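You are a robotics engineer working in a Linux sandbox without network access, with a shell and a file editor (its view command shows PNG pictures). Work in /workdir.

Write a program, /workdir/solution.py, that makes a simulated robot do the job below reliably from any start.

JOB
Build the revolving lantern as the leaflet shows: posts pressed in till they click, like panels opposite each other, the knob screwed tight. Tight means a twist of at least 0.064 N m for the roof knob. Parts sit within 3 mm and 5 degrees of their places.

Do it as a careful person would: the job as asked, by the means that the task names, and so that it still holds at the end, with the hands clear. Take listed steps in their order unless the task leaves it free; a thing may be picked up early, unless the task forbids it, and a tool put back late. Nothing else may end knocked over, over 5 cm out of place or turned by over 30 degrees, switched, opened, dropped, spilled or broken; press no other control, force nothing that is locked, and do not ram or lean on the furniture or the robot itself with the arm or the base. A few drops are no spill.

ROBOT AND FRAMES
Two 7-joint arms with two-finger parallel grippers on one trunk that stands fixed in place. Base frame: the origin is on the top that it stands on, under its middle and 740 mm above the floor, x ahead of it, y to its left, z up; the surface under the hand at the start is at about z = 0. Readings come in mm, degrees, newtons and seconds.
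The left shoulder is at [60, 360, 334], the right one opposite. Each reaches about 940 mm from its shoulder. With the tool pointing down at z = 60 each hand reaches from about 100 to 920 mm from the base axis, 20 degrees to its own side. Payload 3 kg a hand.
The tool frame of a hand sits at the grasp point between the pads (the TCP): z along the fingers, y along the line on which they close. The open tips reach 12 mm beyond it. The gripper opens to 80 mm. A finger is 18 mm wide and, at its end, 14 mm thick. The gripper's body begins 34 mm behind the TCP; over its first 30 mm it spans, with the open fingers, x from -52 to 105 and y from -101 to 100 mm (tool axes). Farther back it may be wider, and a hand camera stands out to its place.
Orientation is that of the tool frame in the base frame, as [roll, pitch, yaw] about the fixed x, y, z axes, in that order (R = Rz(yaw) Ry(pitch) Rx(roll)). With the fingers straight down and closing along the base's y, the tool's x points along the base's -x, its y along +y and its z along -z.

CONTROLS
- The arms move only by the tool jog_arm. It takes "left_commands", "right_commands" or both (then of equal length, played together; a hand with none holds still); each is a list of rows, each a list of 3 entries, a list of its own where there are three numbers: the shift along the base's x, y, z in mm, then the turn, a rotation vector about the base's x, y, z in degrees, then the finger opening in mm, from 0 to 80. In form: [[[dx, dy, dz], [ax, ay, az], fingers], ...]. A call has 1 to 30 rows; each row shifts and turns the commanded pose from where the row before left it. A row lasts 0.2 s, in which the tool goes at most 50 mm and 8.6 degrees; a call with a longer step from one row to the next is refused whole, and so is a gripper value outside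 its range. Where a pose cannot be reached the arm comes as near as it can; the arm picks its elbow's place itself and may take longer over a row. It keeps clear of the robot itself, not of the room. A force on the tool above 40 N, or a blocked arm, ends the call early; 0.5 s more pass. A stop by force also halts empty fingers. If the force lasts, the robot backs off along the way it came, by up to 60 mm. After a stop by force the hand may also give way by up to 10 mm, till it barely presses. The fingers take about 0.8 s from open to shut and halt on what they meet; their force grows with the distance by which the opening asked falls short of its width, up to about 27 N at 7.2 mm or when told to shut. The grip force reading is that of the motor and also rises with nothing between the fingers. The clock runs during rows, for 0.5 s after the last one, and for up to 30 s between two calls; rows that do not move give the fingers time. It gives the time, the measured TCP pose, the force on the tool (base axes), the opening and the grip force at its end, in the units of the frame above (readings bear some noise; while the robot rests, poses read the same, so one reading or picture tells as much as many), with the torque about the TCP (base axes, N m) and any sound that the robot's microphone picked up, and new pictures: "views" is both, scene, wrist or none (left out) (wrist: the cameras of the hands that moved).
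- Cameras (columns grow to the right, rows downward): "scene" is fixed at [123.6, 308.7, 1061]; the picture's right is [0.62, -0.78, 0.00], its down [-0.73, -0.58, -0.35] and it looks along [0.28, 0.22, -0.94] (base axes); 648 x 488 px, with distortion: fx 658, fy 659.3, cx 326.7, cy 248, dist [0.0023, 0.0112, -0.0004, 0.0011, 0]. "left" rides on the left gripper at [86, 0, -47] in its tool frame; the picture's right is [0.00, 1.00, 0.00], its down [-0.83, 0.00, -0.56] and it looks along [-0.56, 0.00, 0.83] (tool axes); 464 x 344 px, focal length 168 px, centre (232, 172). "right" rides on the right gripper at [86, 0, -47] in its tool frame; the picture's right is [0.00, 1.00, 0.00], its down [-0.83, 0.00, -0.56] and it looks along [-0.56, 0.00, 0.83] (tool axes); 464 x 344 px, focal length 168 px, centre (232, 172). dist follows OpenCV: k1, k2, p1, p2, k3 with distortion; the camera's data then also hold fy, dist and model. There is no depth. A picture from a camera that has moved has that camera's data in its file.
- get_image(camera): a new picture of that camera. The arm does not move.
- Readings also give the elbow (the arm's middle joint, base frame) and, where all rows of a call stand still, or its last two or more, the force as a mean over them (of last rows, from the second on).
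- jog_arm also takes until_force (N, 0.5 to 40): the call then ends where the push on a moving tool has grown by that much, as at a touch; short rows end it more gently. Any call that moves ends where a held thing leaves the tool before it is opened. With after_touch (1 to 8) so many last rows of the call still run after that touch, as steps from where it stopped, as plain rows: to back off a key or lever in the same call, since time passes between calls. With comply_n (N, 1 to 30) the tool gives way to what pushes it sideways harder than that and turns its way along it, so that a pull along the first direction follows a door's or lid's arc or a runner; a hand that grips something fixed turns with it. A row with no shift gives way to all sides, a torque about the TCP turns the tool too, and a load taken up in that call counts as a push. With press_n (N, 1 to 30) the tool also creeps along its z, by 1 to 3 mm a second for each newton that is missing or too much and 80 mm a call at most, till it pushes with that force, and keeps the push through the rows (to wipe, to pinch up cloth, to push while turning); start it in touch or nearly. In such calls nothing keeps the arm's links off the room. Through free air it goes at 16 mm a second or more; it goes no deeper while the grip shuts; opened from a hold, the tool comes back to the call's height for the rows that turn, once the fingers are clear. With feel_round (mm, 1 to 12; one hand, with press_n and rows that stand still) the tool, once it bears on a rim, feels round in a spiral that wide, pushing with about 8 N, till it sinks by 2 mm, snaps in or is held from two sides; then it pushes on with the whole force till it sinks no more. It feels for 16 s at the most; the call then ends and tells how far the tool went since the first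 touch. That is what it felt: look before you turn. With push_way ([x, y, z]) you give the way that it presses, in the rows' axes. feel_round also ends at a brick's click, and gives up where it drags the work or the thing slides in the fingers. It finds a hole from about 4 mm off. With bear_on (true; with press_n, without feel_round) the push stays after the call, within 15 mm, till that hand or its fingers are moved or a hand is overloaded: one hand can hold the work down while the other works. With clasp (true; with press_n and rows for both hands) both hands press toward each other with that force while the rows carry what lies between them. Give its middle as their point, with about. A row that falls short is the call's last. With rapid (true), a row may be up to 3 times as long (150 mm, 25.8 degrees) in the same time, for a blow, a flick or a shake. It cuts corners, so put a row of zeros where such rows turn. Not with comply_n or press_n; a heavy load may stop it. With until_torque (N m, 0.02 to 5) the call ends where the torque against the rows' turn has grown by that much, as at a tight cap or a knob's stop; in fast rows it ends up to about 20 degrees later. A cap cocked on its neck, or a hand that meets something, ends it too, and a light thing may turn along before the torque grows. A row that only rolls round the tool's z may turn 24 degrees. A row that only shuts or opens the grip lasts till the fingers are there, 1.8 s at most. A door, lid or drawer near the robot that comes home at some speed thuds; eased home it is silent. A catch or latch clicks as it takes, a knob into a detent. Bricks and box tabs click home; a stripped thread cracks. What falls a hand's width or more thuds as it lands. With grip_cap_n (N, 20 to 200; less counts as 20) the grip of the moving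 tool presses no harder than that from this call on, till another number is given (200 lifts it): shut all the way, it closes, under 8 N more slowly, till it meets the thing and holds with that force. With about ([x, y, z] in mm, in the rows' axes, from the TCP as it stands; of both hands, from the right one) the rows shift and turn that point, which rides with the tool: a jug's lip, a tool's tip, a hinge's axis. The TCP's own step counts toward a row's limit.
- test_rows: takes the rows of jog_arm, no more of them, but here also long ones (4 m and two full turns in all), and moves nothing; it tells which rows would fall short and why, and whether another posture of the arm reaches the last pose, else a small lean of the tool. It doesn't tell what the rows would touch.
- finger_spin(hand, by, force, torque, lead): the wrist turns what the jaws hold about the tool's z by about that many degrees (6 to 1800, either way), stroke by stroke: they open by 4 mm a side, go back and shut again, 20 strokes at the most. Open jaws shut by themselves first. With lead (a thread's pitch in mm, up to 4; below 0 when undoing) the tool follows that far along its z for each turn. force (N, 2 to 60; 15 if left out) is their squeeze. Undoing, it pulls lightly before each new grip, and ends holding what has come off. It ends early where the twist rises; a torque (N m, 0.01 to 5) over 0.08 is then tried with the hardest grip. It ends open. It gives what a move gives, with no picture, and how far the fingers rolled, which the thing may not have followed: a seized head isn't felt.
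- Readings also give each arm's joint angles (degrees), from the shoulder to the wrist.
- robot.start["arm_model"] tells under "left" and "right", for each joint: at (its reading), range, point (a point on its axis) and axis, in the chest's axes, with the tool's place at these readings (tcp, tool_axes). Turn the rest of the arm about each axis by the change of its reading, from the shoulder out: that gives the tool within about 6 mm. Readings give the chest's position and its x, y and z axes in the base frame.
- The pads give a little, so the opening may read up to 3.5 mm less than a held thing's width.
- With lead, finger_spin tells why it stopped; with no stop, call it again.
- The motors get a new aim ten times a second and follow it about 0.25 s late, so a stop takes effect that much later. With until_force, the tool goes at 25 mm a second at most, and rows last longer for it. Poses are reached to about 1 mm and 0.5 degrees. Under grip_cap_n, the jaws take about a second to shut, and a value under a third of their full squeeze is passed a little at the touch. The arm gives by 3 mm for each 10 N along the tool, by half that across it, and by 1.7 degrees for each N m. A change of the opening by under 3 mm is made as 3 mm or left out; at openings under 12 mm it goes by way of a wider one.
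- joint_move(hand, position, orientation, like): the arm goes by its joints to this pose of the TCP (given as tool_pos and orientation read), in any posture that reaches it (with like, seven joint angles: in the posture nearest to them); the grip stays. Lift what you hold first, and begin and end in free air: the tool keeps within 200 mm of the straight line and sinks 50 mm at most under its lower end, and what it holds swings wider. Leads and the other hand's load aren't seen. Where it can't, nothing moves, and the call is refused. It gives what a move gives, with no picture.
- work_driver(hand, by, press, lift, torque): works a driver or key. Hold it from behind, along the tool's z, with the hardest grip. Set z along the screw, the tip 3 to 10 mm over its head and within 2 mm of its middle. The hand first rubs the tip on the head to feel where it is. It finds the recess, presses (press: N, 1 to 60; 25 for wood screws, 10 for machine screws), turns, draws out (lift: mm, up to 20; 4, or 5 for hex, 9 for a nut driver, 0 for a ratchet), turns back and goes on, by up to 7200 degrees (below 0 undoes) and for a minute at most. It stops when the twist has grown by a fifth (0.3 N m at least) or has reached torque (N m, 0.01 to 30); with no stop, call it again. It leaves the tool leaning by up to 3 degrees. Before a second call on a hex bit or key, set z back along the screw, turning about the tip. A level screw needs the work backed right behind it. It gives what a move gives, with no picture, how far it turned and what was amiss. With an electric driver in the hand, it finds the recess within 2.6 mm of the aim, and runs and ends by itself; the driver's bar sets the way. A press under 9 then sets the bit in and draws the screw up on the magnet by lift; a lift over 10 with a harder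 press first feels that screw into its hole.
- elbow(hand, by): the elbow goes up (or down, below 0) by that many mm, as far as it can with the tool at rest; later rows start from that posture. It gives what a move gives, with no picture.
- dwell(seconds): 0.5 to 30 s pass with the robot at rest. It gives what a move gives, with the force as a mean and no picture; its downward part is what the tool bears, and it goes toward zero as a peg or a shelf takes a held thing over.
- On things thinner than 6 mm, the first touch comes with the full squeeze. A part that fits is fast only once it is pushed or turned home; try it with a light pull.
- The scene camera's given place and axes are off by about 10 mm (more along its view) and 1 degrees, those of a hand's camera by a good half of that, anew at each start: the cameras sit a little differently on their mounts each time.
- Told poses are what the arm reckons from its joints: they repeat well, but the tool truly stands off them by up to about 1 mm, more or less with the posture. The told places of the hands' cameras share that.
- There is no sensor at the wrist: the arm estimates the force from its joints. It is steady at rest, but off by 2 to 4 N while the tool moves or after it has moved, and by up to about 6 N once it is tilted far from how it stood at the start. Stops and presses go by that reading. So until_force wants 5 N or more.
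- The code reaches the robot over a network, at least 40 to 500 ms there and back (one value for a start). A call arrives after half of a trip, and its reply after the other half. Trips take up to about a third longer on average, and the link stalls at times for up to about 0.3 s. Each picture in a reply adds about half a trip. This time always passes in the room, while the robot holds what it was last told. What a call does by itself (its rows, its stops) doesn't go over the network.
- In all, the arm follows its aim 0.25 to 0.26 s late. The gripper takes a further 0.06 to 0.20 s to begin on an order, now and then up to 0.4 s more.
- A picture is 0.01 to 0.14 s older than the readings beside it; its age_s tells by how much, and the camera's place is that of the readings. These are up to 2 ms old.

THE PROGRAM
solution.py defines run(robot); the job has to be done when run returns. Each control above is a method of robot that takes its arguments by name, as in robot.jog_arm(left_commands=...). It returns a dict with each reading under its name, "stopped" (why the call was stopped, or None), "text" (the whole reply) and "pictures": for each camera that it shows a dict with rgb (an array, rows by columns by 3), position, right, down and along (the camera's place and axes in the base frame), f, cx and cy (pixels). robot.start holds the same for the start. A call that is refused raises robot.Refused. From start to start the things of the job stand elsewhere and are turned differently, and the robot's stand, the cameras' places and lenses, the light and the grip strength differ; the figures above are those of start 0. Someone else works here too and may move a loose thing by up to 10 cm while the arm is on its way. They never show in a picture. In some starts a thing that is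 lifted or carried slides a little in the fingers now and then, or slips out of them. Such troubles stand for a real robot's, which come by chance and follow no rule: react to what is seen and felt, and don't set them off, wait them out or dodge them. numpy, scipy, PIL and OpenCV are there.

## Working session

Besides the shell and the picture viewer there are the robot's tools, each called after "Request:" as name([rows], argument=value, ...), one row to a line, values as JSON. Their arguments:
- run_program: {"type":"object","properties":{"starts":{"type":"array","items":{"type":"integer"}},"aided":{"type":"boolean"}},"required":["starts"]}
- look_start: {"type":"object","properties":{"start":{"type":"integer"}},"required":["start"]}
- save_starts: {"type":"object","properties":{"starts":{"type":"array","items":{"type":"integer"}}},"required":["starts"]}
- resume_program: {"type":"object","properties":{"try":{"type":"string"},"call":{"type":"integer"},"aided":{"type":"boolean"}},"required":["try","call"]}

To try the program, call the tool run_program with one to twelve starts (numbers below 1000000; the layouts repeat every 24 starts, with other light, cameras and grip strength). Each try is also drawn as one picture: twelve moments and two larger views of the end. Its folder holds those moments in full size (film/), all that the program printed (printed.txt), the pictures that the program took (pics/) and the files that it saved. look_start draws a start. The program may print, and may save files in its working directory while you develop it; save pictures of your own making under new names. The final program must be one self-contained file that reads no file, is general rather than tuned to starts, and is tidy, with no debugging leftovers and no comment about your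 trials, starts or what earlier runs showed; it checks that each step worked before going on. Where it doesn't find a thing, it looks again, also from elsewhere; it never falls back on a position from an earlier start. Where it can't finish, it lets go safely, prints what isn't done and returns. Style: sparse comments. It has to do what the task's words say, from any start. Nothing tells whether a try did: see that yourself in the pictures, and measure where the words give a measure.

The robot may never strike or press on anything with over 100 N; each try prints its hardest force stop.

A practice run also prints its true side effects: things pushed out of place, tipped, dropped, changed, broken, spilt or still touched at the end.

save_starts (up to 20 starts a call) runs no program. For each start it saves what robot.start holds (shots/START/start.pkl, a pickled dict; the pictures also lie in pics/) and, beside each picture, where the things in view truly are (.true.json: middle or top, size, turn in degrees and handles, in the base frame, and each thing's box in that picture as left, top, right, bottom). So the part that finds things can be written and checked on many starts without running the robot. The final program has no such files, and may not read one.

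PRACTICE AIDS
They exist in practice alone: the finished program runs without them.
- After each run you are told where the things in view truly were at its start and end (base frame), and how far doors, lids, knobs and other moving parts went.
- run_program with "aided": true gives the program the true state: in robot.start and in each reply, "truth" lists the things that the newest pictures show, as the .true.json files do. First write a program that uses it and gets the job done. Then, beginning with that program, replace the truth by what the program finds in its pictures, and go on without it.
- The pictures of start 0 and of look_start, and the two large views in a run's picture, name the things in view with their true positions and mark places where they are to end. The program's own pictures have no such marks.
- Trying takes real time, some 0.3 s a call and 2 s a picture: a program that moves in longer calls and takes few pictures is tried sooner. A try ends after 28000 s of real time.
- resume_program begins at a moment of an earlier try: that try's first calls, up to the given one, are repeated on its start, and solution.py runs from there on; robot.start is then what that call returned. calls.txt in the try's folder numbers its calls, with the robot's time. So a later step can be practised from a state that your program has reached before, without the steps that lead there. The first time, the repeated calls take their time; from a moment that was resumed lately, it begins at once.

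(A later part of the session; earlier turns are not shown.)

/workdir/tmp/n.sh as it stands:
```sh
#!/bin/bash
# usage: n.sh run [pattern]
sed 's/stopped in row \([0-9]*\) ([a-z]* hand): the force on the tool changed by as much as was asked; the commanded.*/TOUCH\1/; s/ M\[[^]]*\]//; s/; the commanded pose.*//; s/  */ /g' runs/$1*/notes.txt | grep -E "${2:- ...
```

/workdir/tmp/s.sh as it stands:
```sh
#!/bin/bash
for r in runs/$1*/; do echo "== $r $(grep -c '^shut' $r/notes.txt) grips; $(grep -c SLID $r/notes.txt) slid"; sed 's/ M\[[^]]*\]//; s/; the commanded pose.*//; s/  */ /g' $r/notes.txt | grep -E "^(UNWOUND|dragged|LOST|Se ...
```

```bash
cd /workdir; tmp/s.sh 044
```

```text
== runs/044_start14/ 18 grips; 0 slid
dragged [396. 180.] l t345 [471.1 178.7 119.9] F[-1.9 1.4 1.2] gap 18.0/23 
Setback: the post does not sit right
found post [462.99 185.03 77.72] 0.05
Setback: the base is not seen where it was
found base [387.64 187.05 -0.22] 0.00
found post [463.76 185.74 77.64] 0.13
short l t545 [216.5 573. 185.2] F[1. 0.9 0.4] gap 36.2/0 left hand out of reach, approached as far as the arm can: row 1 (row 1: the arm would meet th
Setback: the post could not be reached: the left hand could not get to [216. 574. 169.]
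UNWOUND left 2.58 [-52. -14. -2. 126. -0. 79. 0.] l t551 [319.7 715.2 379.9] F[ 1.9 1. -1.1] gap 36.2/0 
found post [216.14 573.62 74.4 ] 0.31
found knob [489.78 513.1 12.82] 91.99
found knob [438.09 486.67 12.71] 92.01
found knob [441.68 491.88 18. ] 0.00
Setback: the knob could not be reached: the knob is not where it was
found knob [347.64 521.22 18. ] 0.00
knob 0.84 [-0.84 1.08 2.38]
knob 0.86 [-1.56 0.75 -0.03]
knob 0.90 [ 0.59 -0.31 0.35]
DONE
doubts ['a post was not heard to click', 'the drum may not stand upright', 'the drum may not stand upright']
== runs/044_start15/ 0 grips; 0 slid
 OFF round lamp 863
UNWOUND right 3.76 [ 63. 7. 7. 101. -1. 82. 0.] r t156 [258.3 164.3 379.6] F[ 0.4 -1.1 0.5] gap 80.0/0 
Setback: the lamp could not be reached: the lamp is not where it was
found lamp [ 482.45 -189.3 17.99] 90.00
<run_path>.Failed: the lamp is not to be found
doubts []
== runs/044_start16/ 17 grips; 0 slid
UNWOUND left 2.88 [ 63. -14. 2. 126. 1. 79. -0.] l t215 [244.9 -39.5 380. ] F[-0.6 0. 0.9] gap 48.6/0 
found knob [ 86.11 199.19 12.8 ] 91.98
found knob [407.95 167.77 12.72] 92.01
found knob [436.62 107.36 18. ] 0.00
knob 0.87 [ 0.17 -0.51 4.28]
knob 0.96 [-1.16 -1.16 1.54]
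knob 0.84 [-0.98 -0.17 0.54]
DONE
doubts []
== runs/044_start17/ 16 grips; 1 slid
Setback: the roof could not be reached: the roof is not where it was
found roof [481.43 129.11 0. ] 0.00
found knob [502.72 221.58 12.81] 91.99
found knob [359.04 106.51 12.77] 92.01
UNWOUND right 1.48 [ 53. 4. 5. 104. -0. 82. 0.] r t975 [356.8 97.6 379.8] F[-0.6 -0.8 0.8] gap 39.0/0 
found knob [358.22 86.16 18. ] 0.00
knob 0.93 [-0.84 -1. 3.61]
knob 0.93 [ 1.01 -0.14 1.3 ]
knob 0.90 [0.53 0.29 0.17]
DONE
doubts []
== runs/044_start19/ 17 grips; 1 slid
dragged [396. 180.] l t346 [462.8 144.1 119.8] F[-0.1 2. -1. ] gap 18.0/27 
Setback: the panel could not be reached: the panel is not where it was
found panel [362.82 695.77 5.25] 2.62
Setback: the frame could not be reached: the frame is not where it was
found frame [213.58 348.36 0. ] 0.00
found knob [135.7 509.15 12.78] 92.00
found knob [395.17 426.52 12.73] 92.01
found knob [629.76 671.23 18. ] 0.00
knob 0.86 [1.01 1.52 3.25]
knob 0.74 [0.45 1.92 0.77]
knob 0.88 [-2.14 1.14 0.09]
DONE
UNWOUND left 4.75 [-143. -7. -7. 118. -1. 80. 1.] l t1297 [-356.6 600.1 380.2] F[0.1 3.3 1. ] gap 43.8/0 
doubts []
== runs/044_start22/ 10 grips; 0 slid
UNWOUND left 40.09 [ 8. 8. 67. 125. -10. 52. -134.] l t91 [ 210.7 -160.2 265.1] F[0.8 1.5 0. ] gap 80.1/0 left hand out of reach, approached as far as
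UNWOUND right 3.11 [ 52. -14. 2. 126. 0. 79. -0.] r t276 [316.7 -2.5 380.4] F[ 2. -1. -0.2] gap 16.7/0 
UNWOUND right 1.68 [-57. -7. -2. 118. -0. 79. 0.] r t609 [ 299.8 -776.1 380. ] F[ 1.4 -2.3 0.8] gap 31.9/0 
Setback: there is no way to bring the panel to its place
found panel [519.97 265.19 5.95] 3.69
Setback: there is no way to bring the panel to its place
found panel [519.87 265.17 5.48] 3.76
Setback: there is no way to bring the panel to its place
found panel [519.96 265.24 5.96] 3.70
Setback: there is no way to bring the panel to its place
found panel [520.03 265.12 5.59] 3.69
Setback: there is no way to bring the panel to its place
found panel [519.9 265.38 5.71] 3.71
Setback: there is no way to bring the panel to its place
found panel [520.01 264.93 5.76] 3.71
Setback: there is no way to bring the panel to its place
found panel [520.28 265.19 6.23] 3.62
Setback: there is no way to bring the panel to its place
<run_path>.Failed: the panel could not be fitted: there is no way to bring the panel to its place
doubts []
== runs/044_start23/ 15 grips; 0 slid
UNWOUND right 2.43 [ 58. -14. 2. 126. 0. 79. -0.] r t218 [282.3 19.5 379.8] F[ 0.9 1. -0.5] gap 46.8/0 
MISS spindle 17.96
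MISS spindle 17.88
MISS spindle 17.74
LOST drum l t313 [ 423. -130.9 159.6] F[-0.7 2.6 -0.9] gap 50.9/0 stopped in row 4 (left hand): the held thing left the tool
Setback: the drum is not in the fingers
found drum [ 520.74 -134.49 29.54] 178.00
LOST drum l t367 [429.4 -99. 116.8] F[ 0.6 4.3 -1.7] gap 50.9/0 heard: thud | stopped in row 3 (left hand): the held thing left the tool
Setback: the drum is not in the fingers
found drum [ 401.28 -141.15 29.04] 179.99
found drum [ 429.07 -118.12 27.98] 90.01
found drum [424.6 -90.66 29.04] 180.00
found drum [ 437.19 -112.13 27.98] 90.00
found drum [425.88 -93.46 29.03] 179.99
found drum [ 428.6 -114.38 26.22] 91.43
LOST drum r t709 [ 430.4 -116.6 190. ] F[-1.1 -1.5 -2.6] gap 50.9/0 heard: thud | stopped in row 5 (right hand): the held thing left the tool
Setback: the drum is not in the fingers
found drum [505.14 -91.21 27.98] 90.01
LOST drum l t771 [506.1 -92.3 26.8] F[0.9 1.8 2.9] gap 50.9/0 
Setback: the drum is not in the fingers
found drum [507.59 -94.66 28.02] 90.00
LOST drum l t815 [508. -96. 26.2] F[-0.3 3. 2. ] gap 50.9/0 
Setback: the drum is not in the fingers
found drum [509.41 -98.32 28.01] 90.00
LOST drum l t859 [ 509.5 -100.1 26.7] F[ 0.5 2.4 -0.1] gap 50.9/0 
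Setback: the drum is not in the fingers
found drum [ 511.14 -102.63 28.72] 89.35
LOST drum l t903 [ 511.8 -104.3 26.7] F[-1.1 1.5 0.1] gap 50.9/0 
Setback: the drum is not in the fingers
found drum [ 513.16 -107.11 28.03] 90.00
LOST drum l t947 [ 511.4 -109.8 27.4] F[-0.7 2. 3.5] gap 50.9/0 
Setback: the drum is not in the fingers
<run_path>.Failed: the drum could not be fitted: the drum is not in the fingers
doubts []
== runs/044_start6/ 16 grips; 2 slid
UNWOUND left 0.46 [ 60. -4. 1. 114. -0. 80. 0.] l t251 [299.2 -76.9 380.3] F[ 1.1 -1.4 3. ] gap 49.0/0 
Setback: the post could not be reached: the post is not where it was
found post [338.39 254.86 74.67] 0.13
Setback: the frame could not be reached: the frame is not where it was
found frame [113.96 117.59 0. ] 0.00
found knob [279.14 428.69 12.8 ] 92.00
found knob [440.93 107.48 18. ] 0.00
knob 0.93 [-0.52 -0.56 3.78]
knob 0.93 [-0.17 -1.99 2.38]
knob 0.88 [1.17 0.38 0.08]
DONE
doubts []
== runs/044_start8/ 15 grips; 3 slid
dragged [408. 144.] l t390 [466.7 95.9 121.3] F[-2.7 -1. -1.4] gap 18.0/35 
LOST post l t422 [348.5 479.3 163.8] F[ 0.6 -1.4 -1. ] gap 6.8/35 
Setback: the post is not in the fingers
found post [349.18 478.94 75.43] 0.27
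MISS panel 19.93
MISS panel 20.00
MISS panel 19.70
MISS panel 19.45
MISS panel 53.69
Setback: the frame does not sit right
found frame [389.89 119.88 135.68] 36.47
<run_path>.Failed: the frame is not to be found
doubts ['the drum may not stand upright']
```

```bash
cd /workdir; tmp/n.sh 044_start23 "." 200 | grep -v -E "^(posture| no)" | sed -n '/spindle/,$p' | grep -v -E "^#[0-9]+ (lantern|refit)" | head -90; grep -h "^shut" runs/04[04]_*/notes.txt | grep -E "gap 5[0-9]" | sed 's/.*gap/gap/' | cut -c1-20 | sort | uniq -c
```

```text
down [-0.17 -0.35 0.16] r t236 [332.7 242.2 79.7] F[-1.1 2.2 0.9] gap 25.8/0 
shut r t237 [332.7 242.1 79.8] F[-1. 2.2 1. ] gap 6.0/36 
holder 0.22 0.07
== right 0.00 tilt 24 yaw -128 [0. 0.] 
#17 held spindle 0.82 1.53 1.53
 err spindle [-0. -0.3 0.2] tilt 1 0.2
#19 held spindle 0.82 1.53 1.53
 err spindle [ 0.8 -0.4 0. ] tilt 1 0.3
off [-0.26 0.53 -0.42] [ 0.32 -0.05 -0. ]
#21 held spindle 0.76 1.41 1.41
 err spindle [ 0.8 -0.5 0.3] tilt 1 0.6
off [-1.01 0.16 0.02] [-0.03 0.56 0.01]
in 37.96 r t254 [ 203.7 -101.7 114.1] F[-0.5 1.5 2.9] gap 6.0/36 TOUCH3
MISS spindle 17.96
#23 held spindle 0.81 1.58 1.67
 err spindle [ 0.1 -0.2 0.1] tilt 2 0.5
#25 held spindle 0.81 1.52 1.54
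 err spindle [ 0. -0.1 0.2] tilt 1 0.3
off [0.19 0.72 0.05] [ 0.31 -0.08 -0. ]
#27 held spindle 0.78 1.42 1.42
 err spindle [ 0.6 -0.5 0.4] tilt 1 0.4
off [-0.61 0.14 0.08] [-0.03 0.37 0.01]
in 37.88 r t260 [ 204.6 -101.9 114. ] F[0.3 0.4 1.7] gap 6.0/36 TOUCH3
MISS spindle 17.88
#29 held spindle 0.82 1.53 1.60
 err spindle [0.6 0.3 0. ] tilt 2 0.5
#31 held spindle 0.81 1.46 1.54
 err spindle [ 1. -0.4 0.7] tilt 1 0.3
off [0.2 0.38 0.12] [ 0.29 -0.13 -0.02]
#33 held spindle 0.80 1.33 1.48
 err spindle [-0.2 -0.7 0.1] tilt 1 0.1
off [-0.18 0.02 0.08] [-0.06 0.1 -0.02]
in 37.74 r t266 [ 202.7 -103.9 113.9] F[-2.3 1.3 1.5] gap 6.0/36 TOUCH3
MISS spindle 17.74
#35 held spindle 0.86 1.68 1.69
 err spindle [ 0.6 -0.3 0.9] tilt 1 0.1
#37 held spindle 0.85 1.61 1.67
 err spindle [ 0.4 0.2 -0.3] tilt 1 0.1
off [-0.08 0.23 0.46] [-0.07 -0.01 0.03]
#39 held spindle 0.79 1.55 1.55
 err spindle [ 1. -0.3 0.2] tilt 2 0.3
off [ 0.12 -0.39 -0.23] [ 0.29 -0.07 -0. ]
in 19.76 r t273 [ 206.2 -100.5 95.8] F[0.6 0.6 2.9] gap 6.0/36 TOUCH6
 truth lantern base [207.0, -102.0, 11.0] -148.00 0 [0.0, 22.0]
 truth brass spindle [205.0, -102.0, 72.0] 141.00 0 [20.0, 124.0]
#42 leaning spindle [ 0.38 0.03 -0.04 -0.11 0.51 0. ] 0.75
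seat spindle 0.75 [-0.2 0.23 -0.04] [-0.34 -0.4 0. ]
#43 leaning spindle [ 0.38 0.03 -0.04 -0.11 0.51 0. ] 0.75
 truth lantern base [207.0, -102.0, 11.0] -148.00 0 [0.0, 22.0]
 truth brass spindle [205.0, -102.0, 72.0] 141.00 0 [20.0, 124.0]
== left 1.05 tilt 0 yaw 20 [0. 0.] 
down [ 0.91 -0.02 0.85] l t308 [ 422.7 -131. 38.6] F[ 0.8 3. -0.8] gap 76.0/0 
shut l t310 [ 422.8 -131. 38.7] F[ 0.7 2.8 -0.7] gap 54.9/15 
LOST drum l t313 [ 423. -130.9 159.6] F[-0.7 2.6 -0.9] gap 50.9/0 stopped in row 4 (left hand): the held thing left the tool
Setback: the drum is not in the fingers
#46 search drum [[0.66, 0.85, 178.0], [0.66, 0.84, 177.95], [0.66, 0.84, 178.08], [0.66, 0.67, 171.01]] [ 519.79 -134.14 58.52]
 truth picture drum [520.0, -134.0, 29.0] 169.00 180 [0.0, 58.0]
found drum [ 520.74 -134.49 29.54] 178.00
== left 1.15 tilt 46 yaw 25 [0. 0.] 
== stand 29.00 [429.86 -98.14 41.46] 56.96
down [ 0.25 -0.5 0.01] l t356 [ 513. -137.1 35.3] F[-0.2 2.7 2.3] gap 75.9/0 
shut l t358 [ 513. -137.1 35.3] F[-0.3 2.8 2.4] gap 53.1/8 
LOST drum l t367 [429.4 -99. 116.8] F[ 0.6 4.3 -1.7] gap 50.9/0 heard: thud | stopped in row 3 (left hand): the held thing left the tool
Setback: the drum is not in the fingers
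#49 search drum [[0.76, 0.88, 179.99], [0.68, 0.88, 179.99], [0.76, 0.71, 171.01], [0.76, 0.66, 171.01]] [ 401.29 -141.14 58.04]
found drum [ 401.28 -141.15 29.04] 179.99
== right 0.90 tilt 46 yaw -136 [0. 0.] 
== stand 29.00 [ 429.37 -102.37 41.49] 55.99
down [-0.2 0.13 -0.31] r t431 [ 407. -134.6 35.2] F[-0.2 -1.8 3.5] gap 74.8/0 
shut r t432 [ 407. -134.6 35.2] F[-0.2 -1.6 3.7] gap 53.1/8 
set r t443 [ 429.8 -103. 41.6] F[-0.1 -1.6 2.9] gap 53.1/8 
#52 search drum [[0.87, 0.63, 90.01], [0.87, 0.62, 89.97], [0.87, 0.58, 89.98], [0.87, 0.58, 88.24]] [414.18 -93.23 27.99]
 truth picture drum [426.0, -113.0, 27.0] 31.00 90 [-9.0, 63.0]
found drum [ 429.07 -118.12 27.98] 90.01
== right 4.91 tilt 29 yaw -59 [0. 0.] 
== stand 46.00 [427.15 -96.81 37.65] 56.00
down [ 0.01 -0.16 0.68] r t486 [ 429.9 -119.5 30.2] F[-1.5 0.1 -0.7] gap 75.0/0 
shut r t488 [ 429.9 -119.5 30.3] F[-1.4 0.2 -0.5] gap 54.4/16 
set r t499 [426.7 -96.7 39.8] F[-1.8 3. 1.9] gap 54.4/16 TOUCH5
#56 search drum [[0.74, 0.85, 180.0], [0.7, 0.73, 179.37], [0.7, 0.71, 179.33], [0.7, 0.71, 179.37]] [424.6 -90.66 58.04]
 truth picture drum [425.0, -91.0, 29.0] -57.00 180 [0.0, 58.0]
found drum [424.6 -90.66 29.04] 180.00
== right 0.90 tilt 46 yaw -41 [0. 0.] 
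== stand 29.00 [ 429.43 -102.48 41.43] 55.88
down [ 0.16 0.16 -0.25] r t540 [419.1 -84.7 35.3] F[-0.8 4.2 1.7] gap 75.0/0 
shut r t542 [419. -84.7 35.3] F[-1.1 3.5 1.2] gap 54.8/14 
set r t552 [ 430.2 -102.5 41.4] F[ 0.6 -1.2 1.4] gap 54.8/14 TOUCH5
#59 search drum [[0.87, 0.57, 90.0], [0.87, 0.56, 88.68], [0.87, 0.55, 89.98]] [421.49 -87.74 27.98]
 truth picture drum [434.0, -106.0, 27.0] -147.00 90 [-9.0, 63.0]
found drum [ 437.19 -112.13 27.98] 90.00
      5 gap 50.9/0 
      1 gap 52.9/11 
      1 gap 53.0/14 
      2 gap 53.1/8 
      1 gap 53.1/9 
      1 gap 53.5/10 
      1 gap 53.5/7 
      1 gap 54.4/16 
      1 gap 54.5/11 
      1 gap 54.8/14 
      2 gap 54.8/15 
      1 gap 54.9/14 
      1 gap 54.9/15 
      1 gap 55.0/14 
      1 gap 55.1/13 
      1 gap 55.2/17 
      1 gap 55.2/19 
      1 gap 55.3/14 
      2 gap 55.3/20 
      1 gap 55.4/11 
```

```bash
cd /workdir; grep -n -i -E "force|stop" runs/044_start17/printed.txt | head; grep -n -i "40 N\|force on the tool rose\|above" runs/044_start17/notes.txt | cut -c1-300 | head; head -c 1500 runs/044_start17/calls.txt; grep -n -i -E "stop" runs/044_start17/calls.txt | head -20; ls runs/044_start17
```

```text
446:down [-0.31  0.67 -1.64] l t880 [503.  223.   14.3] F[-2.5 -0.9  2.8] M[0.06, -0.28, 0.19] gap 54.5/0 stopped in row 9 (left hand): the force on the tool passed its limit at 40 N (the readings are from after the stop); the commanded pose is now the measured one
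1 1.0 s jog_arm
2 2.2 s jog_arm
3 2.4 s test_rows
4 9.0 s jog_arm
5 10.7 s jog_arm
6 10.9 s test_rows
7 13.2 s jog_arm
8 14.4 s jog_arm
9 14.6 s test_rows
10 16.8 s jog_arm
11 18.0 s jog_arm
12 18.2 s test_rows
13 24.8 s jog_arm
14 25.6 s jog_arm
15 26.6 s jog_arm
16 26.8 s test_rows
17 33.4 s jog_arm
18 36.3 s jog_arm
19 37.5 s jog_arm
20 37.7 s test_rows
21 41.1 s jog_arm
22 43.0 s jog_arm
23 43.2 s test_rows
24 46.5 s jog_arm
25 48.5 s jog_arm
26 60.8 s test_rows
27 61.0 s test_rows
28 68.2 s jog_arm
29 70.3 s jog_arm
30 70.6 s test_rows
31 70.8 s test_rows
32 75.1 s jog_arm
33 76.9 s jog_arm
34 77.2 s test_rows
35 77.4 s test_rows
36 81.6 s jog_arm
37 83.4 s jog_arm
38 83.9 s test_rows
39 91.2 s jog_arm
40 98.5 s jog_arm
41 99.5 s jog_arm
42 101.2 s jog_arm
43 101.5 s test_rows
44 101.8 s test_rows
45 107.7 s jog_arm
46 109.9 s jog_arm
47 110.2 s test_rows
48 110.3 s test_rows
49 114.5 s jog_arm
50 116.3 s jog_arm
51 116.6 s test_rows
52 116.8 s test_rows
53 120.9 s jog_arm
54 122.7 s jog_arm
55 150.5 s test_rows
56 150.7 s test_rows
57 150.8 s test_rows
58 155.4 s jog_arm
59 156.8 s jog_arm
60 156.8 s test_rows
61 158.5 s jog_arm
62 161.7 s jog_arm
63 164.7 s jog_arm
64 166.1 s jog_arm
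65 167.7 s jog_arm
66 169.5 s jog_arm
67 169.7 s test_rows
68 169.9 s test_rows
69 173.0 s jog_arm
70 174.4 s elbow
71 176.0 s jog_arm
72 176.1 s test_rows
73 179.0 s jog_arm
74 180.7 s jog_arm
75 182.5 s jog_arm
76 184.8 s jog_arm
77 185.8 s jog_arm
78 186.8 s jog_arm
79 188.4 s jog_arm
8calls.txt
film
film.png
log.pkl
notes.txt
pics
printed.txt
solution.py
truth.pkl
```

```bash
cd /workdir; cat src/g_right.py; cat src/g_look.py
```

```text
# ---------------------------------------------------------------- things that lie on their side or their head

FACINGS = np.arange(0, 360, 15)


def turning_ways(thing):
    """The hand's yaw from the thing's heading, its tilts for taking and for setting down, the grip's place along
    the thing, and a price. Equal tilts only carry the thing elsewhere."""
    lean = lean_of(thing.frame)
    if not thing.fallen:
        return [(yaw, tilt, tilt, 0, 0) for yaw in FACINGS for tilt in (-24, -36, -46, -50)]
    if thing.kind in RODS:
        return [(yaw, tilt, tilt + sign * 5 * round((lean - 90) / 5), along, abs(along) / 15)
                for yaw, sign in ((0, 1), (180, -1)) for tilt in (0, -24, 20, -40) for along in (0, 15, -25, 40)]
    wanted = 78 if lean > 135 or thing.kind == "drum" else 62
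    tips = [(first, second, 0, 0.3 * abs(second - first - wanted))
            for first in (-34, -40, -46) for second in (22, 29, 36) if abs(second - first - wanted) < 8]
    ways = [(yaw, *tip) for yaw in (FACINGS if lean > 135 else [0]) for tip in tips]
    ways += [(180, second, first, 0, price) for first, second, _, price in tips]
    for yaw, tilt in itertools.product(FACINGS, (0, -24, -36, -46, -50)):
        crosswise = abs(wrap(yaw, 180)) > 29 and lean < 135
        ways.append((yaw, tilt, tilt, 5 * (crosswise and thing.kind == "knob"),
                     (abs(wrap(yaw, 90)) / 6 + 2 * crosswise) * (lean < 135) + 2 * (tilt < -46)))
    return ways


class Righter(Finder):
    def clearance(self, *without):
        """For each cell of the table, the distance to the nearest thing or edge."""
        heights = height_map([(t.shape, t.frame) for t in self.things if t not in without])
        free = (np.maximum(heights, self.clutter) < 4) & self.table & (GRID[..., 0] > 70)
        for arm in self.arms:
            free &= arm.bearing(GRID)[1] > 100
        return cv2.distanceTransform(free.astype(np.uint8), cv2.DIST_L2, 5) * CELL

    def open_spots(self, free):
        radii = np.array([arm.bearing(GRID)[1] for arm in self.arms])
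        worth, spots = np.minimum(free, 140) - 0.3 * np.maximum(np.abs(radii - 480) - 90, 0).min(0) - 0.5 * np.maximum(280 - radii[0], 0), []
        while len(spots) < 8 and worth.max() > 40:
            spots.append(GRID.reshape(-1, 2)[worth.argmax()])
            worth[np.linalg.norm(GRID - spots[-1], axis=2) < 70] = 0
        return np.reshape(spots, (-1, 2))

    def turnings(self, thing, toll):
        """Plans to take a fallen thing and set it down in the open: turned towards upright, or, for
        the price `toll`, only carried to where it can be turned next."""
        space, free = self.space(thing), self.clearance(thing)
        spots, ways, slim = self.open_spots(free), turning_ways(thing), thing.kind in RODS
        middle, points = apply(thing.frame, (0, 0, MIDDLE[thing.kind])), thing.points(thing.frame)
        heading, inverted = np.degrees(np.arctan2(thing.frame[1, 2], thing.frame[0, 2])), lean_of(thing.frame) > 135
        forward = np.array([turn((0, 0, facing))[:2, 0] for facing in FACINGS])
        opening = min(GRIPS[thing.kind][2] + 8, 80)

        @functools.cache
        def prices(arm, tilt, ahead=0.0):
            z = max(least_height(tilt), 30 * (thing.kind == "drum"))
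            tools = [pose((*spot + ahead * way, z), downward(facing, tilt)) for spot in spots for facing, way in zip(FACINGS, forward)]
            return self.rate(arm, tools, opening, space, 190)[0][0].reshape(len(spots), -1)

        grasps = []
        for yaw, first, _, along, _ in ways:
            axes = downward(heading + yaw, first)
            centre = middle + along * thing.frame[:3, 2] + turn((0, 0, heading + yaw)) @ (0.7 * max(-42 - first, 0), 0, 0)
            centre += min(((points - centre) @ axes[:, 2]).min() + 30, 0) * axes[:, 2] * (not slim)
            grasps.append(pose((*centre[:2], max(centre[2], least_height(first))), axes))
        room = free[cells(spots[:, None, None] + forward[:, None] * np.linspace(-70, 70, 7)[:, None] * slim)].min(2)
        onward = np.min([prices(arm, -44, 40.0 * slim) for arm in self.arms], 0) + 99 * (room < 25) if len(spots) else None
        plans = []
        for arm in self.arms if len(spots) else []:
            take, slants = self.rate(arm, grasps, opening, space, 190, NOTHING)
            for k in np.flatnonzero(take.min(0) < 40):
                (yaw, first, second, _, price), local = ways[k], apply(inverse(grasps[k]), np.vstack([middle, points]))
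                if np.abs(local[:, 1]).max() > 33:
                    continue
                carried = slim or first == second
                give = prices(arm, second) + 0.02 * np.maximum(110 - free[cells(spots)], 0)[:, None]
                if carried and inverted:
                    give = give + onward.min(1, keepdims=True)
                elif carried or inverted:
                    give = give + np.roll(onward, yaw // 15 if carried else 12 * (first > second), 1)
                low = 0.5 - (local @ downward(0, second)[2]).min()
                goals = []
                for i, j in zip(*np.unravel_index(np.argsort(give, None)[:4], give.shape)):
                    axes = downward(FACINGS[j], second)
                    goals.append(pose((*spots[i] - (axes @ local[0])[:2], max(low, least_height(second))), axes))
                price += toll * carried + give.min() + 0.5 * max(least_height(second) - low, 0)
                plans += [(take[row, k] + price, arm, grasps[k], slants[row, k], 190, goals) for row in range(len(take))]
        return plans

    def prepare(self, thing, seats):
        """A plan to fit the thing, which is first stood up or carried into the open if need be. A post or
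        the spindle may be fitted from lying, with a tilted hand."""
        toll = 16
        for _ in range(7):
            movable = thing.kind in FALLEN or thing.kind in RODS and thing.fallen
            direct = thing.kind not in FALLEN or not thing.fallen
            plan = direct and self.choose(thing, seats, 22 if movable and (thing.fallen or thing.kind == "knob") else 56)
            if plan:
                return plan
            plan = movable and self.pick(self.turnings(thing, toll), self.feasible)
            if not plan:
                break
            arm, grasp, slant, top, goal = plan
            toll = 16 if abs(lean_of(goal) - lean_of(grasp)) > 3 else toll + 10
            width = 2 * np.abs(thing.points(inverse(grasp) @ thing.frame)[:, 1]).max()
            self.note("== stand", 180 - lean_of(goal), goal[:3, 3], width)
            self.take(arm, thing, grasp, slant, top, min(width + 19, 80))
            self.travel(arm, moved(goal, 25 * UP), top)
            arm.go(moved(goal, -UP), step=6, until_force=6)
            self.note("set", arm=arm)
            self.release()
            self.find(thing)
        plan = (thing.kind not in FALLEN or not thing.fallen) and self.choose(thing, seats)
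        if not plan:
            self.park(self.active)
            raise Setback("there is no way to bring the %s to its place" % thing.kind)
        return plan


# ---------------------------------------------------------------- looking around

# Hand, bearing and distance from its shoulder of the looks over the table; those after the fifth are spares.
OVERLOOKS = (("right", 45, 430), ("right", 72, 560), ("left", -38, 420), ("left", 15, 400), ("left", 62, 400),
             ("left", 35, 520), ("left", -10, 540), ("left", -60, 540), ("left", -75, 380), ("right", 20, 430))


class Finder(Handler):
    def overlook(self, hand, bearing, radius):
        arm = self.arms[HANDS.index(hand)]
        self.use(arm)
        arm.opening = 0.0
        self.travel(arm, self.polar(arm, bearing, radius, 310, -28), 310, look=True)
        return arm.view()

    def look_at(self, arm, target, sides, distances, tilt):
        """Views of the target from about those sides and distances, as far as the arm gets there."""
        space, views = self.space(), []
        options = list(itertools.product((0, -20, 20, -40, 40), (0, -12, -24, 12, -36), distances))
        for side in sides:
            tools = []
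            for offset, tip, distance in options:
                axes = downward(arm.bearing(target)[0] + arm.sense * (side + offset), tip)
                tools.append(pose(target - axes @ (distance * MOUNT_AXES[:, 2] + MOUNT), axes))
            price = self.rate(arm, tools, arm.opening, space, 300)[0][0]
            price += np.abs(np.subtract(options, (0, tilt, distances[0]))) @ (1 / 40, 1 / 30, 1 / 50)
            for k in np.argsort(price)[:25]:
                height = max(240, min(arm.tool[2, 3], 300))
                if price[k] < 20 and self.way(arm, tools[k], height, onward=[moved(tools[k], 100 * UP)]):
                    self.travel(arm, tools[k], height, look=True)
                    views.append(arm.view())
                    break
        return views

    def calibrate(self, arm):
        """Finds how the hand camera sits on its mount, from three close looks at the base, and gives those."""
        base = self.base
        self.use(arm)
        for _ in range(3):
            arm.opening = 80.0
            views = self.look_at(arm, apply(base.frame, (0, 0, BASE_TOP)), (-80, 30, 140), (165, 200, 240), -6)
            others = self.around(base.place, base)

            def layout(x):
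                frame = swayed(base.frame, np.array([x[6], x[7], 0, 0, 0, x[8]]))
                return [(view, view.told @ nudge(x[:6]), base.shape, frame, others) for view in views]

            x, share, _ = fit(layout, (8, 8, 8, 1, 1, 1, 8, 8, 4), (20, 14, 10, 6, 4, 2, 2))
            self.note("lens", arm.hand, x, share, entries=layout(x))
            if share > 0.7 and len(views) > 1:
                arm.lens, base.frame = x[:6], layout(x)[0][3]
                return views
            self.find(base, 0)
        raise Failed("the %s camera could not be set by the base" % arm.hand)

    def correct(self, views):
        for view in views:
            view.camera = view.told @ nudge(self.arms[HANDS.index(view.hand)].lens)

    def align(self, views):
        """Refines the mounts of both cameras together with the places of the base, the frame and the roof."""
        large = self.things[:3]
        pairs = [(view, k, self.around(thing.place, thing)) for view in views for k, thing in enumerate(large)
                 if view.inside(view.project(thing.place), 20)]

        def frames(x):
            return [swayed(thing.frame, np.insert(free, 2, [0, 0, 0])) for thing, free in zip(large, x[12:].reshape(3, 3))]

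        def layout(x):
            lenses, places = {hand: nudge(x[6 * k:]) for k, hand in enumerate(HANDS)}, frames(x)
            return [(view, view.told @ lenses[view.hand], large[k].shape, places[k], others) for view, k, others in pairs]

        start = np.concatenate([arm.lens for arm in self.arms] + [np.zeros(9)])
        x, share, _ = fit(layout, (8, 8, 8, 1, 1, 1) * 2 + (8, 8, 4) * 3, (12, 9, 7, 5, 4, 3, 2, 2), start)
        self.note("align", x, share, entries=layout(x))
        for arm, lens in zip(self.arms, x[:12].reshape(2, 6)):
            arm.lens = lens
        for thing, frame in zip(large, frames(x)):
            thing.frame = frame
        self.correct(views)

    def take_stock(self, views):
        """Finds all parts and the room between them; false if one is missing."""
        survey, things = Survey(views, [self.body]), []
        table = survey.table()
        for kind in ("base", "frame", "roof", "rack", "stand", "drum", "lamp", "knob"):
            thing = Thing(kind)
            contents = [Thing(part, None, colour, thing, slot) for part, slot, colour in CONTENTS.get(kind, [])]
            thing.frame = survey.locate(kind, table > 0, contents, fallen=kind == "knob")
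            self.note("stock", kind, np.round(survey.last[:2], 2).tolist())
            if thing.frame is None:
                return False
            for part in contents:
                part.frame = thing.frame @ part.slot
            if kind == "stand":
                contents.sort(key=lambda panel: survey.yellowness(panel.frame, [(t.shape, t.frame) for t in contents if t is not panel]))
                for panel, colour in zip(contents, ("red", "red", "yellow", "yellow")):
                    panel.colour = colour
            for part in [thing] + contents:
                survey.cover(part.shape, part.frame)
                things.append(part)
        self.things, self.base, self.table, self.clutter = things, things[0], table > 0, survey.clutter(table)
        return True

    def survey(self):
        for arm in self.arms:
            arm.opening = 0.0
            arm.go(moved(arm.tool, max(360 - arm.tool[2, 3], 1) * UP))
        self.active, views = self.arms[0], []
        for spot in OVERLOOKS:
            views.append(self.overlook(*spot))
            if len(views) >= 5 and self.take_stock(views):
                break
        else:
            raise Failed("not all parts of the kit are to be seen")
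        close = [view for arm in sorted(self.arms, key=lambda arm: arm is not self.active) for view in self.calibrate(arm)]
        self.correct(views)
        self.note("survey", entries=[(v, v.camera, self.base.shape, self.base.frame, []) for v in views])
        for _ in range(2):
            base = self.base.frame
            self.take_stock(views)
            self.base.frame = base
            self.align(views + close)

    def search_holder(self, thing, views):
        """Finds the rack or the stand anew if it is in view but not where it was."""
        holder = thing.holder
        contents = [t for t in self.things if t.holder is holder and t is not thing]
        views = [view for view in views if view.inside(view.project(holder.place), 30) and apart(view.camera, holder.frame) < 450]
        others = self.around(holder.place, thing, holder, *contents, radius=400)
        parts = [(holder.shape, np.eye(4))] + [(t.shape, t.slot) for t in contents]
        if len(views) < 2 or refine_group(parts, holder.frame, views, others, (3, 3, 0.01, 0.01, 0.01, 2))[0] > 0.5:
            return
        survey = Survey(views, others)
        frame = survey.locate(holder.kind, np.linalg.norm(GRID - holder.place[:2], axis=2) < 130, contents + [thing], 0.55)
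        self.note("search", holder.kind, np.round(survey.last[:3], 2).tolist(), None if frame is None else frame[:3, 3])
        if frame is not None:
            holder.frame = frame
            for part in contents + [thing]:
                part.frame = frame @ part.slot

    def search_lantern(self, views):
        """Finds the half-built lantern by its edges, near where it stood."""
        home, fits = self.base.frame, []
        for shift in sorted(lattice(range(-100, 101, 20), range(-100, 101, 20), [0]), key=np.linalg.norm)[:97]:
            self.place_lantern(moved(home, shift))
            fits.append(self.refit_lantern(views, 8.0, (12, 8, 4, 2)))
            if fits[-1][0] > 0.75:
                break
        share, frame = max(fits, key=lambda entry: entry[0])
        self.place_lantern(frame if share > 0.55 else home)
        return share > 0.55

    def search(self, thing, views, region, least):
        """Sets the thing's frame if the views show it in the region."""
        if thing is self.base and any(t.seat is not None for t in self.things) and self.search_lantern(views):
            return True
        if thing.holder:
            self.search_holder(thing, views)
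        unknown = [thing] + [t for t in self.things if thing is self.base and t.seat is not None]
        others, results = self.around(thing.place, *unknown, radius=2000), []
        if thing.kind in OUTLINES:
            alike = [(t.shape, t.frame) for t in self.things if t is not thing and t.kind in OUTLINES[thing.kind][4]]
            seeds = [thing.frame] + ([thing.holder.frame @ thing.slot] if thing.holder else [])
            results = Survey(views, [self.body] + alike).anyhow(thing.kind, region, seeds, others)
        elif thing.place[2] > 3 and not thing.fallen:
            share, frame = self.refit(thing, views)
            if share > FAIR[thing.kind] and apart(views[0].camera, frame) < 400:
                results = [(1.0, share, frame)]
        survey = Survey(views, others)
        frame = survey.locate(thing.kind, region, least=least, fallen=thing.kind in FALLEN, results=results)
        self.note("search", thing.kind, np.round(survey.last[:4], 2).tolist(), None if frame is None else frame[:3, 3],
                  entries=[(v, v.camera, thing.shape, thing.frame if frame is None else frame, survey.known) for v in views])
        if frame is None:
            return False
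        if thing.kind == "panel":
            frame = survey.right_way_up(frame, thing.colour) if frame[2, 2] < 0.7 else frame
        elif thing.kind not in SLIM and lean_of(frame) < 8 and frame[2, 3] < 6:
            frame = flat(*apply(frame, (0, 0, 10))[:2], 0, yaw_of(frame))
        if thing is self.base:
            self.place_lantern(frame @ flat(yaw=90 * round(wrap(yaw_of(thing.frame) - yaw_of(frame)) / 90)))
        else:
            thing.frame = frame
        return True

    def search_near(self, thing, least):
        target, views = apply(thing.frame, (0, 0, MIDDLE.get(thing.kind, 0))), []
        target[2] = np.clip(target[2], 20, 70)
        for arm in sorted(self.arms, key=lambda arm: arm is not self.active):
            if len(views) < 2:
                self.use(arm)
                arm.opening = 80.0
                views += self.look_at(arm, target, (-70, 30, 130), (235, 280, 330), -6 if thing.kind == "lamp" else -18)
        near = np.linalg.norm(GRID - target[:2], axis=2) < 220
        return bool(views) and self.search(thing, views, self.table & near, least)

    def find(self, thing, least=0.55):
        """Looks for a thing that has got away: round its last place, and then all over the table."""
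        if self.search_near(thing, least):
            return
        views = [self.overlook(*spot) for spot in OVERLOOKS[:5]]
        if not (self.search(thing, views, self.table, 0.0) and self.search_near(thing, least)):
            raise Failed("the %s is not to be found" % thing.kind)
```

```bash
cd /workdir; cat src/c_parts.py; sed -n 440,452p runs/044_start17/notes.txt | cut -c1-260
```

```text
# ---------------------------------------------------------------- the kit (mm; each part's origin is its foot)

BASE_TOP, SOCKET = 22.0, 54.0
CORNERS = [(SOCKET, SOCKET), (-SOCKET, SOCKET), (-SOCKET, -SOCKET), (SOCKET, -SOCKET)]
RACK_PITCH, PANEL_PITCH = 45.0, 40.0
RODS, SLIM = ("post", "spindle"), ("post", "spindle", "panel")


def base_shape():
    shape = Shape()
    shape.square(68, 22, ANY, 20)
    shape.square(70, 0, RED, 10)
    shape.ring(18.6, 22, ANY, 24)
    for corner in CORNERS:
        shape.square(5.6, 22, DARK, 4, corner)
    shape.block((-68, -68, 0), (68, 68, 22))
    shape.block((-70, -70, 0), (70, 70, 4))
    return shape


def lamp_shape():
    shape = Shape()
    shape.cone(18, 0, 18, 21.6, WHITE, 6)
    shape.ring(17.9, 21.6, LIGHT, 32)
    shape.ring(18, 0, WHITE, 24)
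    shape.ring(5.2, 21.6, DARK, 16)
    return shape


def spindle_shape():
    shape = Shape()
    for r0, z0, r1, z1, count in ((3, 1.5, 3, 21, 5), (6.8, 23, 6.8, 36, 5), (6.8, 36, 5, 41.1, 2), (2.9, 42, 2.9, 85, 14),
                                  (5.35, 85, 5.35, 88.3, 0), (2, 88.3, 2, 99.2, 4), (2, 99.2, 0.6, 104, 2)):
        shape.cone(r0, z0, r1, z1, BRASS, count)
    shape.ring(5.35, 88.3, ANY, 12)
    shape.ring(5, 41.1, ANY, 10)
    shape.ring(6.8, 23.2, BRASS, 12)
    return shape


def drum_shape():
    shape = Shape()
    shape.cone(28, 0.2, 28, 49.8, ANY, 8)
    shape.cone(21, 50, 21, 55, count=0)
    shape.cone(6, 55, 6, 58, count=0)
    shape.ring(28, 49.8, LIGHT, 32)
    shape.ring(28, 0.2, ANY, 32, side=UP)
    shape.ring(26.2, 0.4, DARK, 24)
    shape.cone(28, 0.2, 28, 3, count=0, sides=36)
    shape.ring(6.05, 58, ANY, 16)
    shape.ring(2.1, 58, DARK, 8)
    return shape


def post_shape():
    shape = Shape()
    for k in range(4):
        x, y = flat(yaw=90 * k)[:3, :2].T
        for side in (-y, y):
            groove, corner = 9.05 * x + 2.05 * side, 9.05 * (x + side)
            mouth = 7.8 * x + 3.7 * side + 122.9 * UP
            shape.line(groove + 21 * UP, groove + 119.8 * UP, -side, DARK, 12)
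            shape.line(groove + 13 * UP, corner + 13 * UP, count=3)
            shape.line(groove + 119.8 * UP, corner + 119.8 * UP, count=3)
            shape.line(mouth, 7.8 * (x + side) + 122.9 * UP, count=3)
            shape.line(groove + 119.8 * UP, mouth, count=2)
            shape.line(mouth, mouth - 3.4 * x, -side, DARK, 3)
        shape.line(9.05 * (x + y) + 119.8 * UP, 7.8 * (x + y) + 122.9 * UP, count=2)
        shape.line(9.05 * (x + y) + 13 * UP, 9.05 * (x + y) + 119.8 * UP, count=12)
        shape.line(4.5 * (x - y), 4.5 * (x + y), count=4)
        shape.line(5.5 * (x + y) + 2 * UP, 5.5 * (x + y) + 13 * UP, count=3)
        shape.block((3.4, 3.4, 119.8), (8, 8, 122.9), flat(yaw=90 * k))
    shape.block((-9, -9, 13), (9, 9, 119.8))
    shape.block((-4.5, -4.5, 0), (4.5, 4.5, 13))
    shape.cone(4.15, 122.9, 4.15, 133.7, ANY, 4)
    shape.cone(4.15, 133.7, 2.25, 137, ANY, 2)
    shape.ring(2.25, 137, ANY, 10)
    return shape


def panel_shape():
    shape = Shape()
    for y in (-1.5, 1.5):
        corners = [(-49, y, 0), (49, y, 0), (49, y, 108), (-49, y, 108)]
        for a, b in zip(corners, corners[1:] + corners[:1]):
            shape.line(a, b, count=14)
    for x, z in itertools.product((-49, 49), (0, 108)):
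        shape.line((x, -1.5, z), (x, 1.5, z), count=3)
    shape.block((-49, -1.5, 0), (49, 1.5, 108))
    return shape


def frame_shape():
    shape = Shape()
    for z, count in ((11, 20), (0, 10)):
        shape.square(68, z, ANY if z else RED, count)
        shape.square(40, z, ANY if z else RED, count * 2 // 3, inward=False)
    for k, corner in enumerate(CORNERS):
        shape.ring(4.45, 11, ANY, 10, corner)
        shape.block((40, -68, 0), (68, 68, 11), flat(yaw=90 * k))
    return shape


def roof_shape():
    shape = Shape()
    shape.square(66, 17, ANY, 20)
    shape.square(66, 13, GREEN, 10)
    shape.block((-66, -66, 13), (66, 66, 17))
    shape.block((-39, -39, 0), (39, 39, 13))
    shape.cone(66, 17, 40, 24, count=0, sides=4)
    shape.cone(40, 24, 9, 43, count=0, sides=4)
    shape.cone(10.9, 44, 10.9, 61, ANY, 4)
    shape.ring(10.9, 61, ANY, 20)
    shape.cone(2.8, 61, 2.8, 71, BRASS, 3)
    shape.ring(2.1, 72, ANY, 8)
    return shape


def knob_shape():
    shape = Shape()
    for r0, z0, r1, z1, count in ((13, 0, 12.8, 17, 8), (12, 17.3, 5.5, 21, 2), (5.5, 21, 7.7, 27, 3),
                                  (7.7, 27, 4.7, 32, 3), (4.7, 32, 0.6, 36, 3)):
        shape.cone(r0, z0, r1, z1, BRASS, count)
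    shape.ring(13, 0, ANY, 24)
    shape.ring(12.3, 17.3, ANY, 24)
    shape.ring(3.2, 0, DARK, 10)
    return shape


def slab_shape(x, y, height):
    shape = Shape()
    for z in (0, height):
        corners = [(-x, -y, z), (x, -y, z), (x, y, z), (-x, y, z)]
        for a, b in zip(corners, corners[1:] + corners[:1]):
            shape.line(a, b, count=int(np.linalg.norm(np.subtract(a, b)) / 10) + 2)
    shape.block((-x, -y, 0), (x, y, height))
    return shape


SHAPES = {"base": base_shape(), "lamp": lamp_shape(), "spindle": spindle_shape(), "drum": drum_shape(),
          "post": post_shape(), "panel": panel_shape(), "frame": frame_shape(), "roof": roof_shape(),
          "knob": knob_shape(), "rack": slab_shape(112, 22, 19), "stand": slab_shape(40, 75, 22)}


# The share of its edges that a picture shows of a thing whose place is right.
FAIR = {"base": 0.7, "lamp": 0.7, "spindle": 0.7, "drum": 0.62, "post": 0.68, "panel": 0.68, "frame": 0.7,
        "roof": 0.62, "knob": 0.62}
MIDDLE = {"lamp": 11.0, "spindle": 52.0, "drum": 28.0, "post": 68.0, "panel": 54.0, "frame": 6.0, "roof": 20.0, "knob": 12.0}


class Thing:
    """A part with its frame in the room; `slot` is its frame in its holder's, `seat` that in the base's once it is fitted."""

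    def __init__(self, kind, frame=None, colour=None, holder=None, slot=None):
        self.kind, self.frame, self.colour, self.holder, self.slot = kind, frame, colour, holder, slot
        self.shape, self.grip, self.seat = SHAPES[kind], kind, None

    @property
    def place(self):
        return self.frame[:3, 3]

    @property
    def fallen(self):
        return lean_of(self.frame) > 15

    def points(self, frame):
        return apply(frame, self.shape.outline(np.array([500.0, 0, 0]))[::3, :3])


def refine(kind, frame, views, others, shift, reaches):
    """Fits a thing that rests near `frame` to the views."""
    fallen = lean_of(frame) > 15
    slim = kind in SLIM and not fallen
    pivot = (0, 0, MIDDLE.get(kind, 0) * fallen)
    lean = 2.0 if slim or fallen else 0.05
    spread = (shift, shift, 0.6 if fallen else 0.25, lean, lean, 10.0 if fallen else max(shift, 1))

    def layout(x):
        return [(view, view.camera, SHAPES[kind], swayed(frame, x, pivot), others) for view in views]

    x, share, level = fit(layout, spread, reaches)
    if slim and shift > 1.5:
        along = unit((frame - views[-1].camera)[:2, 3])
        starts = [x + np.append(step * along, np.zeros(4)) for step in (-5, -2.5, 2.5, 5)]
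        if kind == "panel":
            starts += [np.append(np.zeros(3), frame[:3, :3] @ (lean, 0, yaw)) for lean in (-5, 0, 5) for yaw in (-4, 0, 4)]
        tries = [fit(layout, spread, (3, 2, 2), start) for start in starts]
        x, share, _ = max([(x, share, level + 0.08)] + tries, key=lambda entry: entry[1] + entry[2])
    return x, share, layout


def refine_group(parts, frame, views, others, spread, pivot=(0, 0, 0), reaches=(5, 3, 2, 2)):
    """Fits parts (shape, seat) that move as one; gives the share of edges met and their frame."""
    hiders = [others + [(shape, frame @ seat) for shape, seat in parts[:k] + parts[k + 1:]] for k in range(len(parts))]

    def layout(x):
        where = swayed(frame, x, pivot)
        return [(view, view.camera, shape, where @ seat, hider) for view in views for (shape, seat), hider in zip(parts, hiders)]

    x, share, _ = fit(layout, spread, reaches)
    return share, swayed(frame, x, pivot)


def panel_ends(view, held):
    """For a held panel, which is seen edge on: its lower near and upper far corner, and how well the picture
    supports each row as the place of either."""
    corners = np.array([(49, 0, 0), (49, 0, 108), (-49, 0, 108)]) * (np.sign(held[0, 0]), 1, 1)
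    foot, knee, tail = view.project(apply(view.tool @ held, corners))
    steps, supports = np.arange(-32, 24, 0.5), []
    for end in (foot, tail):
        way = unit(end - knee)
        line = end + steps[:, None] * way + np.array([-4.5, -0.7, 0, 0.7, 4.5])[:, None, None] * way[::-1] * (1, -1)
        colours = np.log(view.sample(line) + 12)
        change = colours - np.median(colours[2, :12], axis=0)
        unlike = np.linalg.norm(change - 0.6 * change.mean(2, keepdims=True), axis=2)
        middle, beside = unlike[1:4].min(0), unlike[[0, 4]].mean(0)
        support = 0.5 * np.cumsum(np.clip((0.62 * beside - middle) / (0.2 * beside + 0.02), -1, 1))
        order = np.argsort(line[2, :, 1])
        supports.append((line[2, order, 1], support[order]))
    return corners[[0, 2]], supports
found knob [502.72 221.58  12.81] 91.99
posture left 0.36 [   7.    0.    9.  147.  -21.   26. -112.] [  16.    0.    0.  147.  -21.   26. -112.]
== left 18.00 tilt 0 yaw -176 [0. 0.] 
== stand 0.00 [356.   105.    13.06] 34.88
#144 refit knob [ 0.07 -0.17 -0.2  -3.42 -0.19 -1.18] 0.97
#145 refit knob [ 0.06 -0.19 -0.39  0.07  0.    0.67] 0.91
down [-0.31  0.67 -1.64] l t880 [503.  223.   14.3] F[-2.5 -0.9  2.8] M[0.06, -0.28, 0.19] gap 54.5/0 stopped in row 9 (left hand): the force on the tool passed its limit at 40 N (the readings are from after the stop); the commanded pose is now the measured on
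shut l t882 [502.9 223.2  14.2] F[-2.3 -0.9  1.2] M[0.02, -0.29, 0.13] gap 35.8/25 
set l t895 [356.5 104.2  13.9] F[-1.  -1.8  0.8] M[0.04, -0.15, 0.24] gap 35.6/25 stopped in row 5 (left hand): the force on the tool changed by as much as was asked; the commanded pose now lies on the row's line, as far along as the tool got
posture left 20.07 [  22.    9.   17.  157.  -11.   14. -132.] [  41.    9.    0.  157.    0.   14. -139.]
#146 search knob [[0.92, 0.88, 92.01], [0.92, 0.88, 92.01], [0.92, 0.88, 92.01], [0.92, 0.59, 0.0]] [359.67  88.54  13.4 ]
    truth roof knob [359.0, 106.0, 12.0] 33.00 97 [-5.0, 29.0]
found knob [359.04 106.51  12.77] 92.01
```

```bash
cd /workdir; grep -n -A4 "def least_height" src/*.py; grep -n -i -E "limit|stopped" runs/044_start17/notes.txt | grep -v "changed by as much" | cut -c1-250; cat runs/044_start17/printed.txt | tail; grep -l "passed its limit" runs/0[34]*/notes.txt | while read f; do echo $f; grep "passed its limit" $f | cut -c1-130; done; sed -n 452,475p runs/044_start17/notes.txt | cut -c1-200
```

```text
src/e_space.py:46:def least_height(tilt):
src/e_space.py-47-    """How low the tool can go over the table at that tilt."""
src/e_space.py-48-    z = hand_points([pose(rotation=downward(0, tilt))], 0)[0, :, 2]
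src/e_space.py-49-    return max(5 - z[:len(HAND_BODY)].min(), 1 - z.min())
src/e_space.py-50-
446:down [-0.31  0.67 -1.64] l t880 [503.  223.   14.3] F[-2.5 -0.9  2.8] M[0.06, -0.28, 0.19] gap 54.5/0 stopped in row 9 (left hand): the force on the tool passed its limit at 40 N (the readings are from after the stop); the commanded pose is now t
511:spin l t1213 [225.8 -84.2 211.2] F[ 0.6 -1.7 -0.7] M[-0.05, -0.19, 0.1] gap 38.9/0 fingers rolled: 287.0 | strokes: 4 | stopped: the twist at the wrist rose to the torque asked for
512:spin l t1225 [225.5 -84.  211.1] F[-0.2 -1.3  0.3] M[-0.1, -0.11, 0.04] gap 38.8/0 fingers rolled: 2.0 | strokes: 2 | stopped: the twist at the wrist rose to the torque asked for
runs/040_start46/notes.txt
shut l t918 [219.8  47.6  13.2] F[-0.3 -0.1  0. ] M[-0.14, -0.16, -0.04] gap 25.0/40 stopped in row 1 (left hand): the force on th
runs/044_start17/notes.txt
down [-0.31  0.67 -1.64] l t880 [503.  223.   14.3] F[-2.5 -0.9  2.8] M[0.06, -0.28, 0.19] gap 54.5/0 stopped in row 9 (left hand)
found knob [359.04 106.51  12.77] 92.01
posture left 21.64 [  20.  -10.   21.  160.  -14.   23. -117.] [  40.  -10.    0.  159.  -23.   24. -111.]
posture left 50.05 [-94.  13. -61. 103.   8. 100.  -8.] [-150.    7.    0.  104.   -0.  100.    0.]
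posture right 9.06 [-44.   7. -17. 103.   2. 100.  -1.] [-60.   7.   0. 103.   0. 100.   0.]
== right 0.00 tilt 40 yaw -88 [0. 0.] 
== stand 22.00 [356.68  97.44  18.8 ] 26.00
#147 refit knob [-0.02  0.   -0.44 -3.11 -0.1  -0.1 ] 0.82
#148 refit knob [-0.06  0.08 -0.6  -0.79 -0.03  0.12] 0.80
down [ 0.96  0.38 -0.42] r t955 [358.8 100.4  15.9] F[ 0.3 -1.5 -0.6] M[0.09, 0.0, 0.06] gap 44.5/0 
shut r t956 [358.9 100.5  15.5] F[ 0.1 -1.3 -1. ] M[0.06, 0.05, -0.02] gap 25.0/25 
set r t967 [357.8  97.6  19.1] F[ 1.8 -0.4  0.8] M[0.03, 0.18, 0.09] gap 25.0/25 the right wrist leant on something, up to 11 N
posture right 117.13 [ 14.  30.  38. 136.   3.   7. -61.] [  59.   24.    0.  131.   59.   19. -102.]
UNWOUND right 1.48 [ 53.   4.   5. 104.  -0.  82.   0.] r t975 [356.8  97.6 379.8] F[-0.6 -0.8  0.8] M[0.03, -0.13, -0.07] gap 39.0/0 
#149 search knob [[0.92, 0.78, 0.0]] [358.22  86.16  -0.  ]
    truth roof knob [358.0, 86.0, 18.0] -64.00 0 [0.0, 36.0]
found knob [358.22  86.16  18.  ] 0.00
posture right 12.61 [  46.   13.   11.  130.  -22.   31. -112.] [  57.   12.    0.  131.  -18.   31. -115.]
posture right 26.30 [-21.   9. -41. 103.   4. 100.  -4.] [-60.   7.   0. 103.  -0. 100.  -0.]
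posture left 50.05 [-94.  13. -61. 103.   8. 100.  -8.] [-150.    7.    0.  104.   -0.  100.    0.]
== left 1.05 tilt 0 yaw -170 [0. 0.] 
#150 refit knob [-0.38 -0.48 -0.01  0.   -0.   -0.  ] 0.92
#151 refit knob [ 0.06 -0.1  -0.06  0.   -0.01  0.  ] 0.95
down [ 0.16  0.26 -0.07] l t1024 [357.7  85.8  13. ] F[-0.5 -0.8  1.3] M[-0.14, -0.16, 0.1] gap 43.6/0 
shut l t1026 [357.7  85.8  13. ] F[-0.4 -0.7  1.3] M[-0.14, -0.15, 0.11] gap 24.8/25 
```

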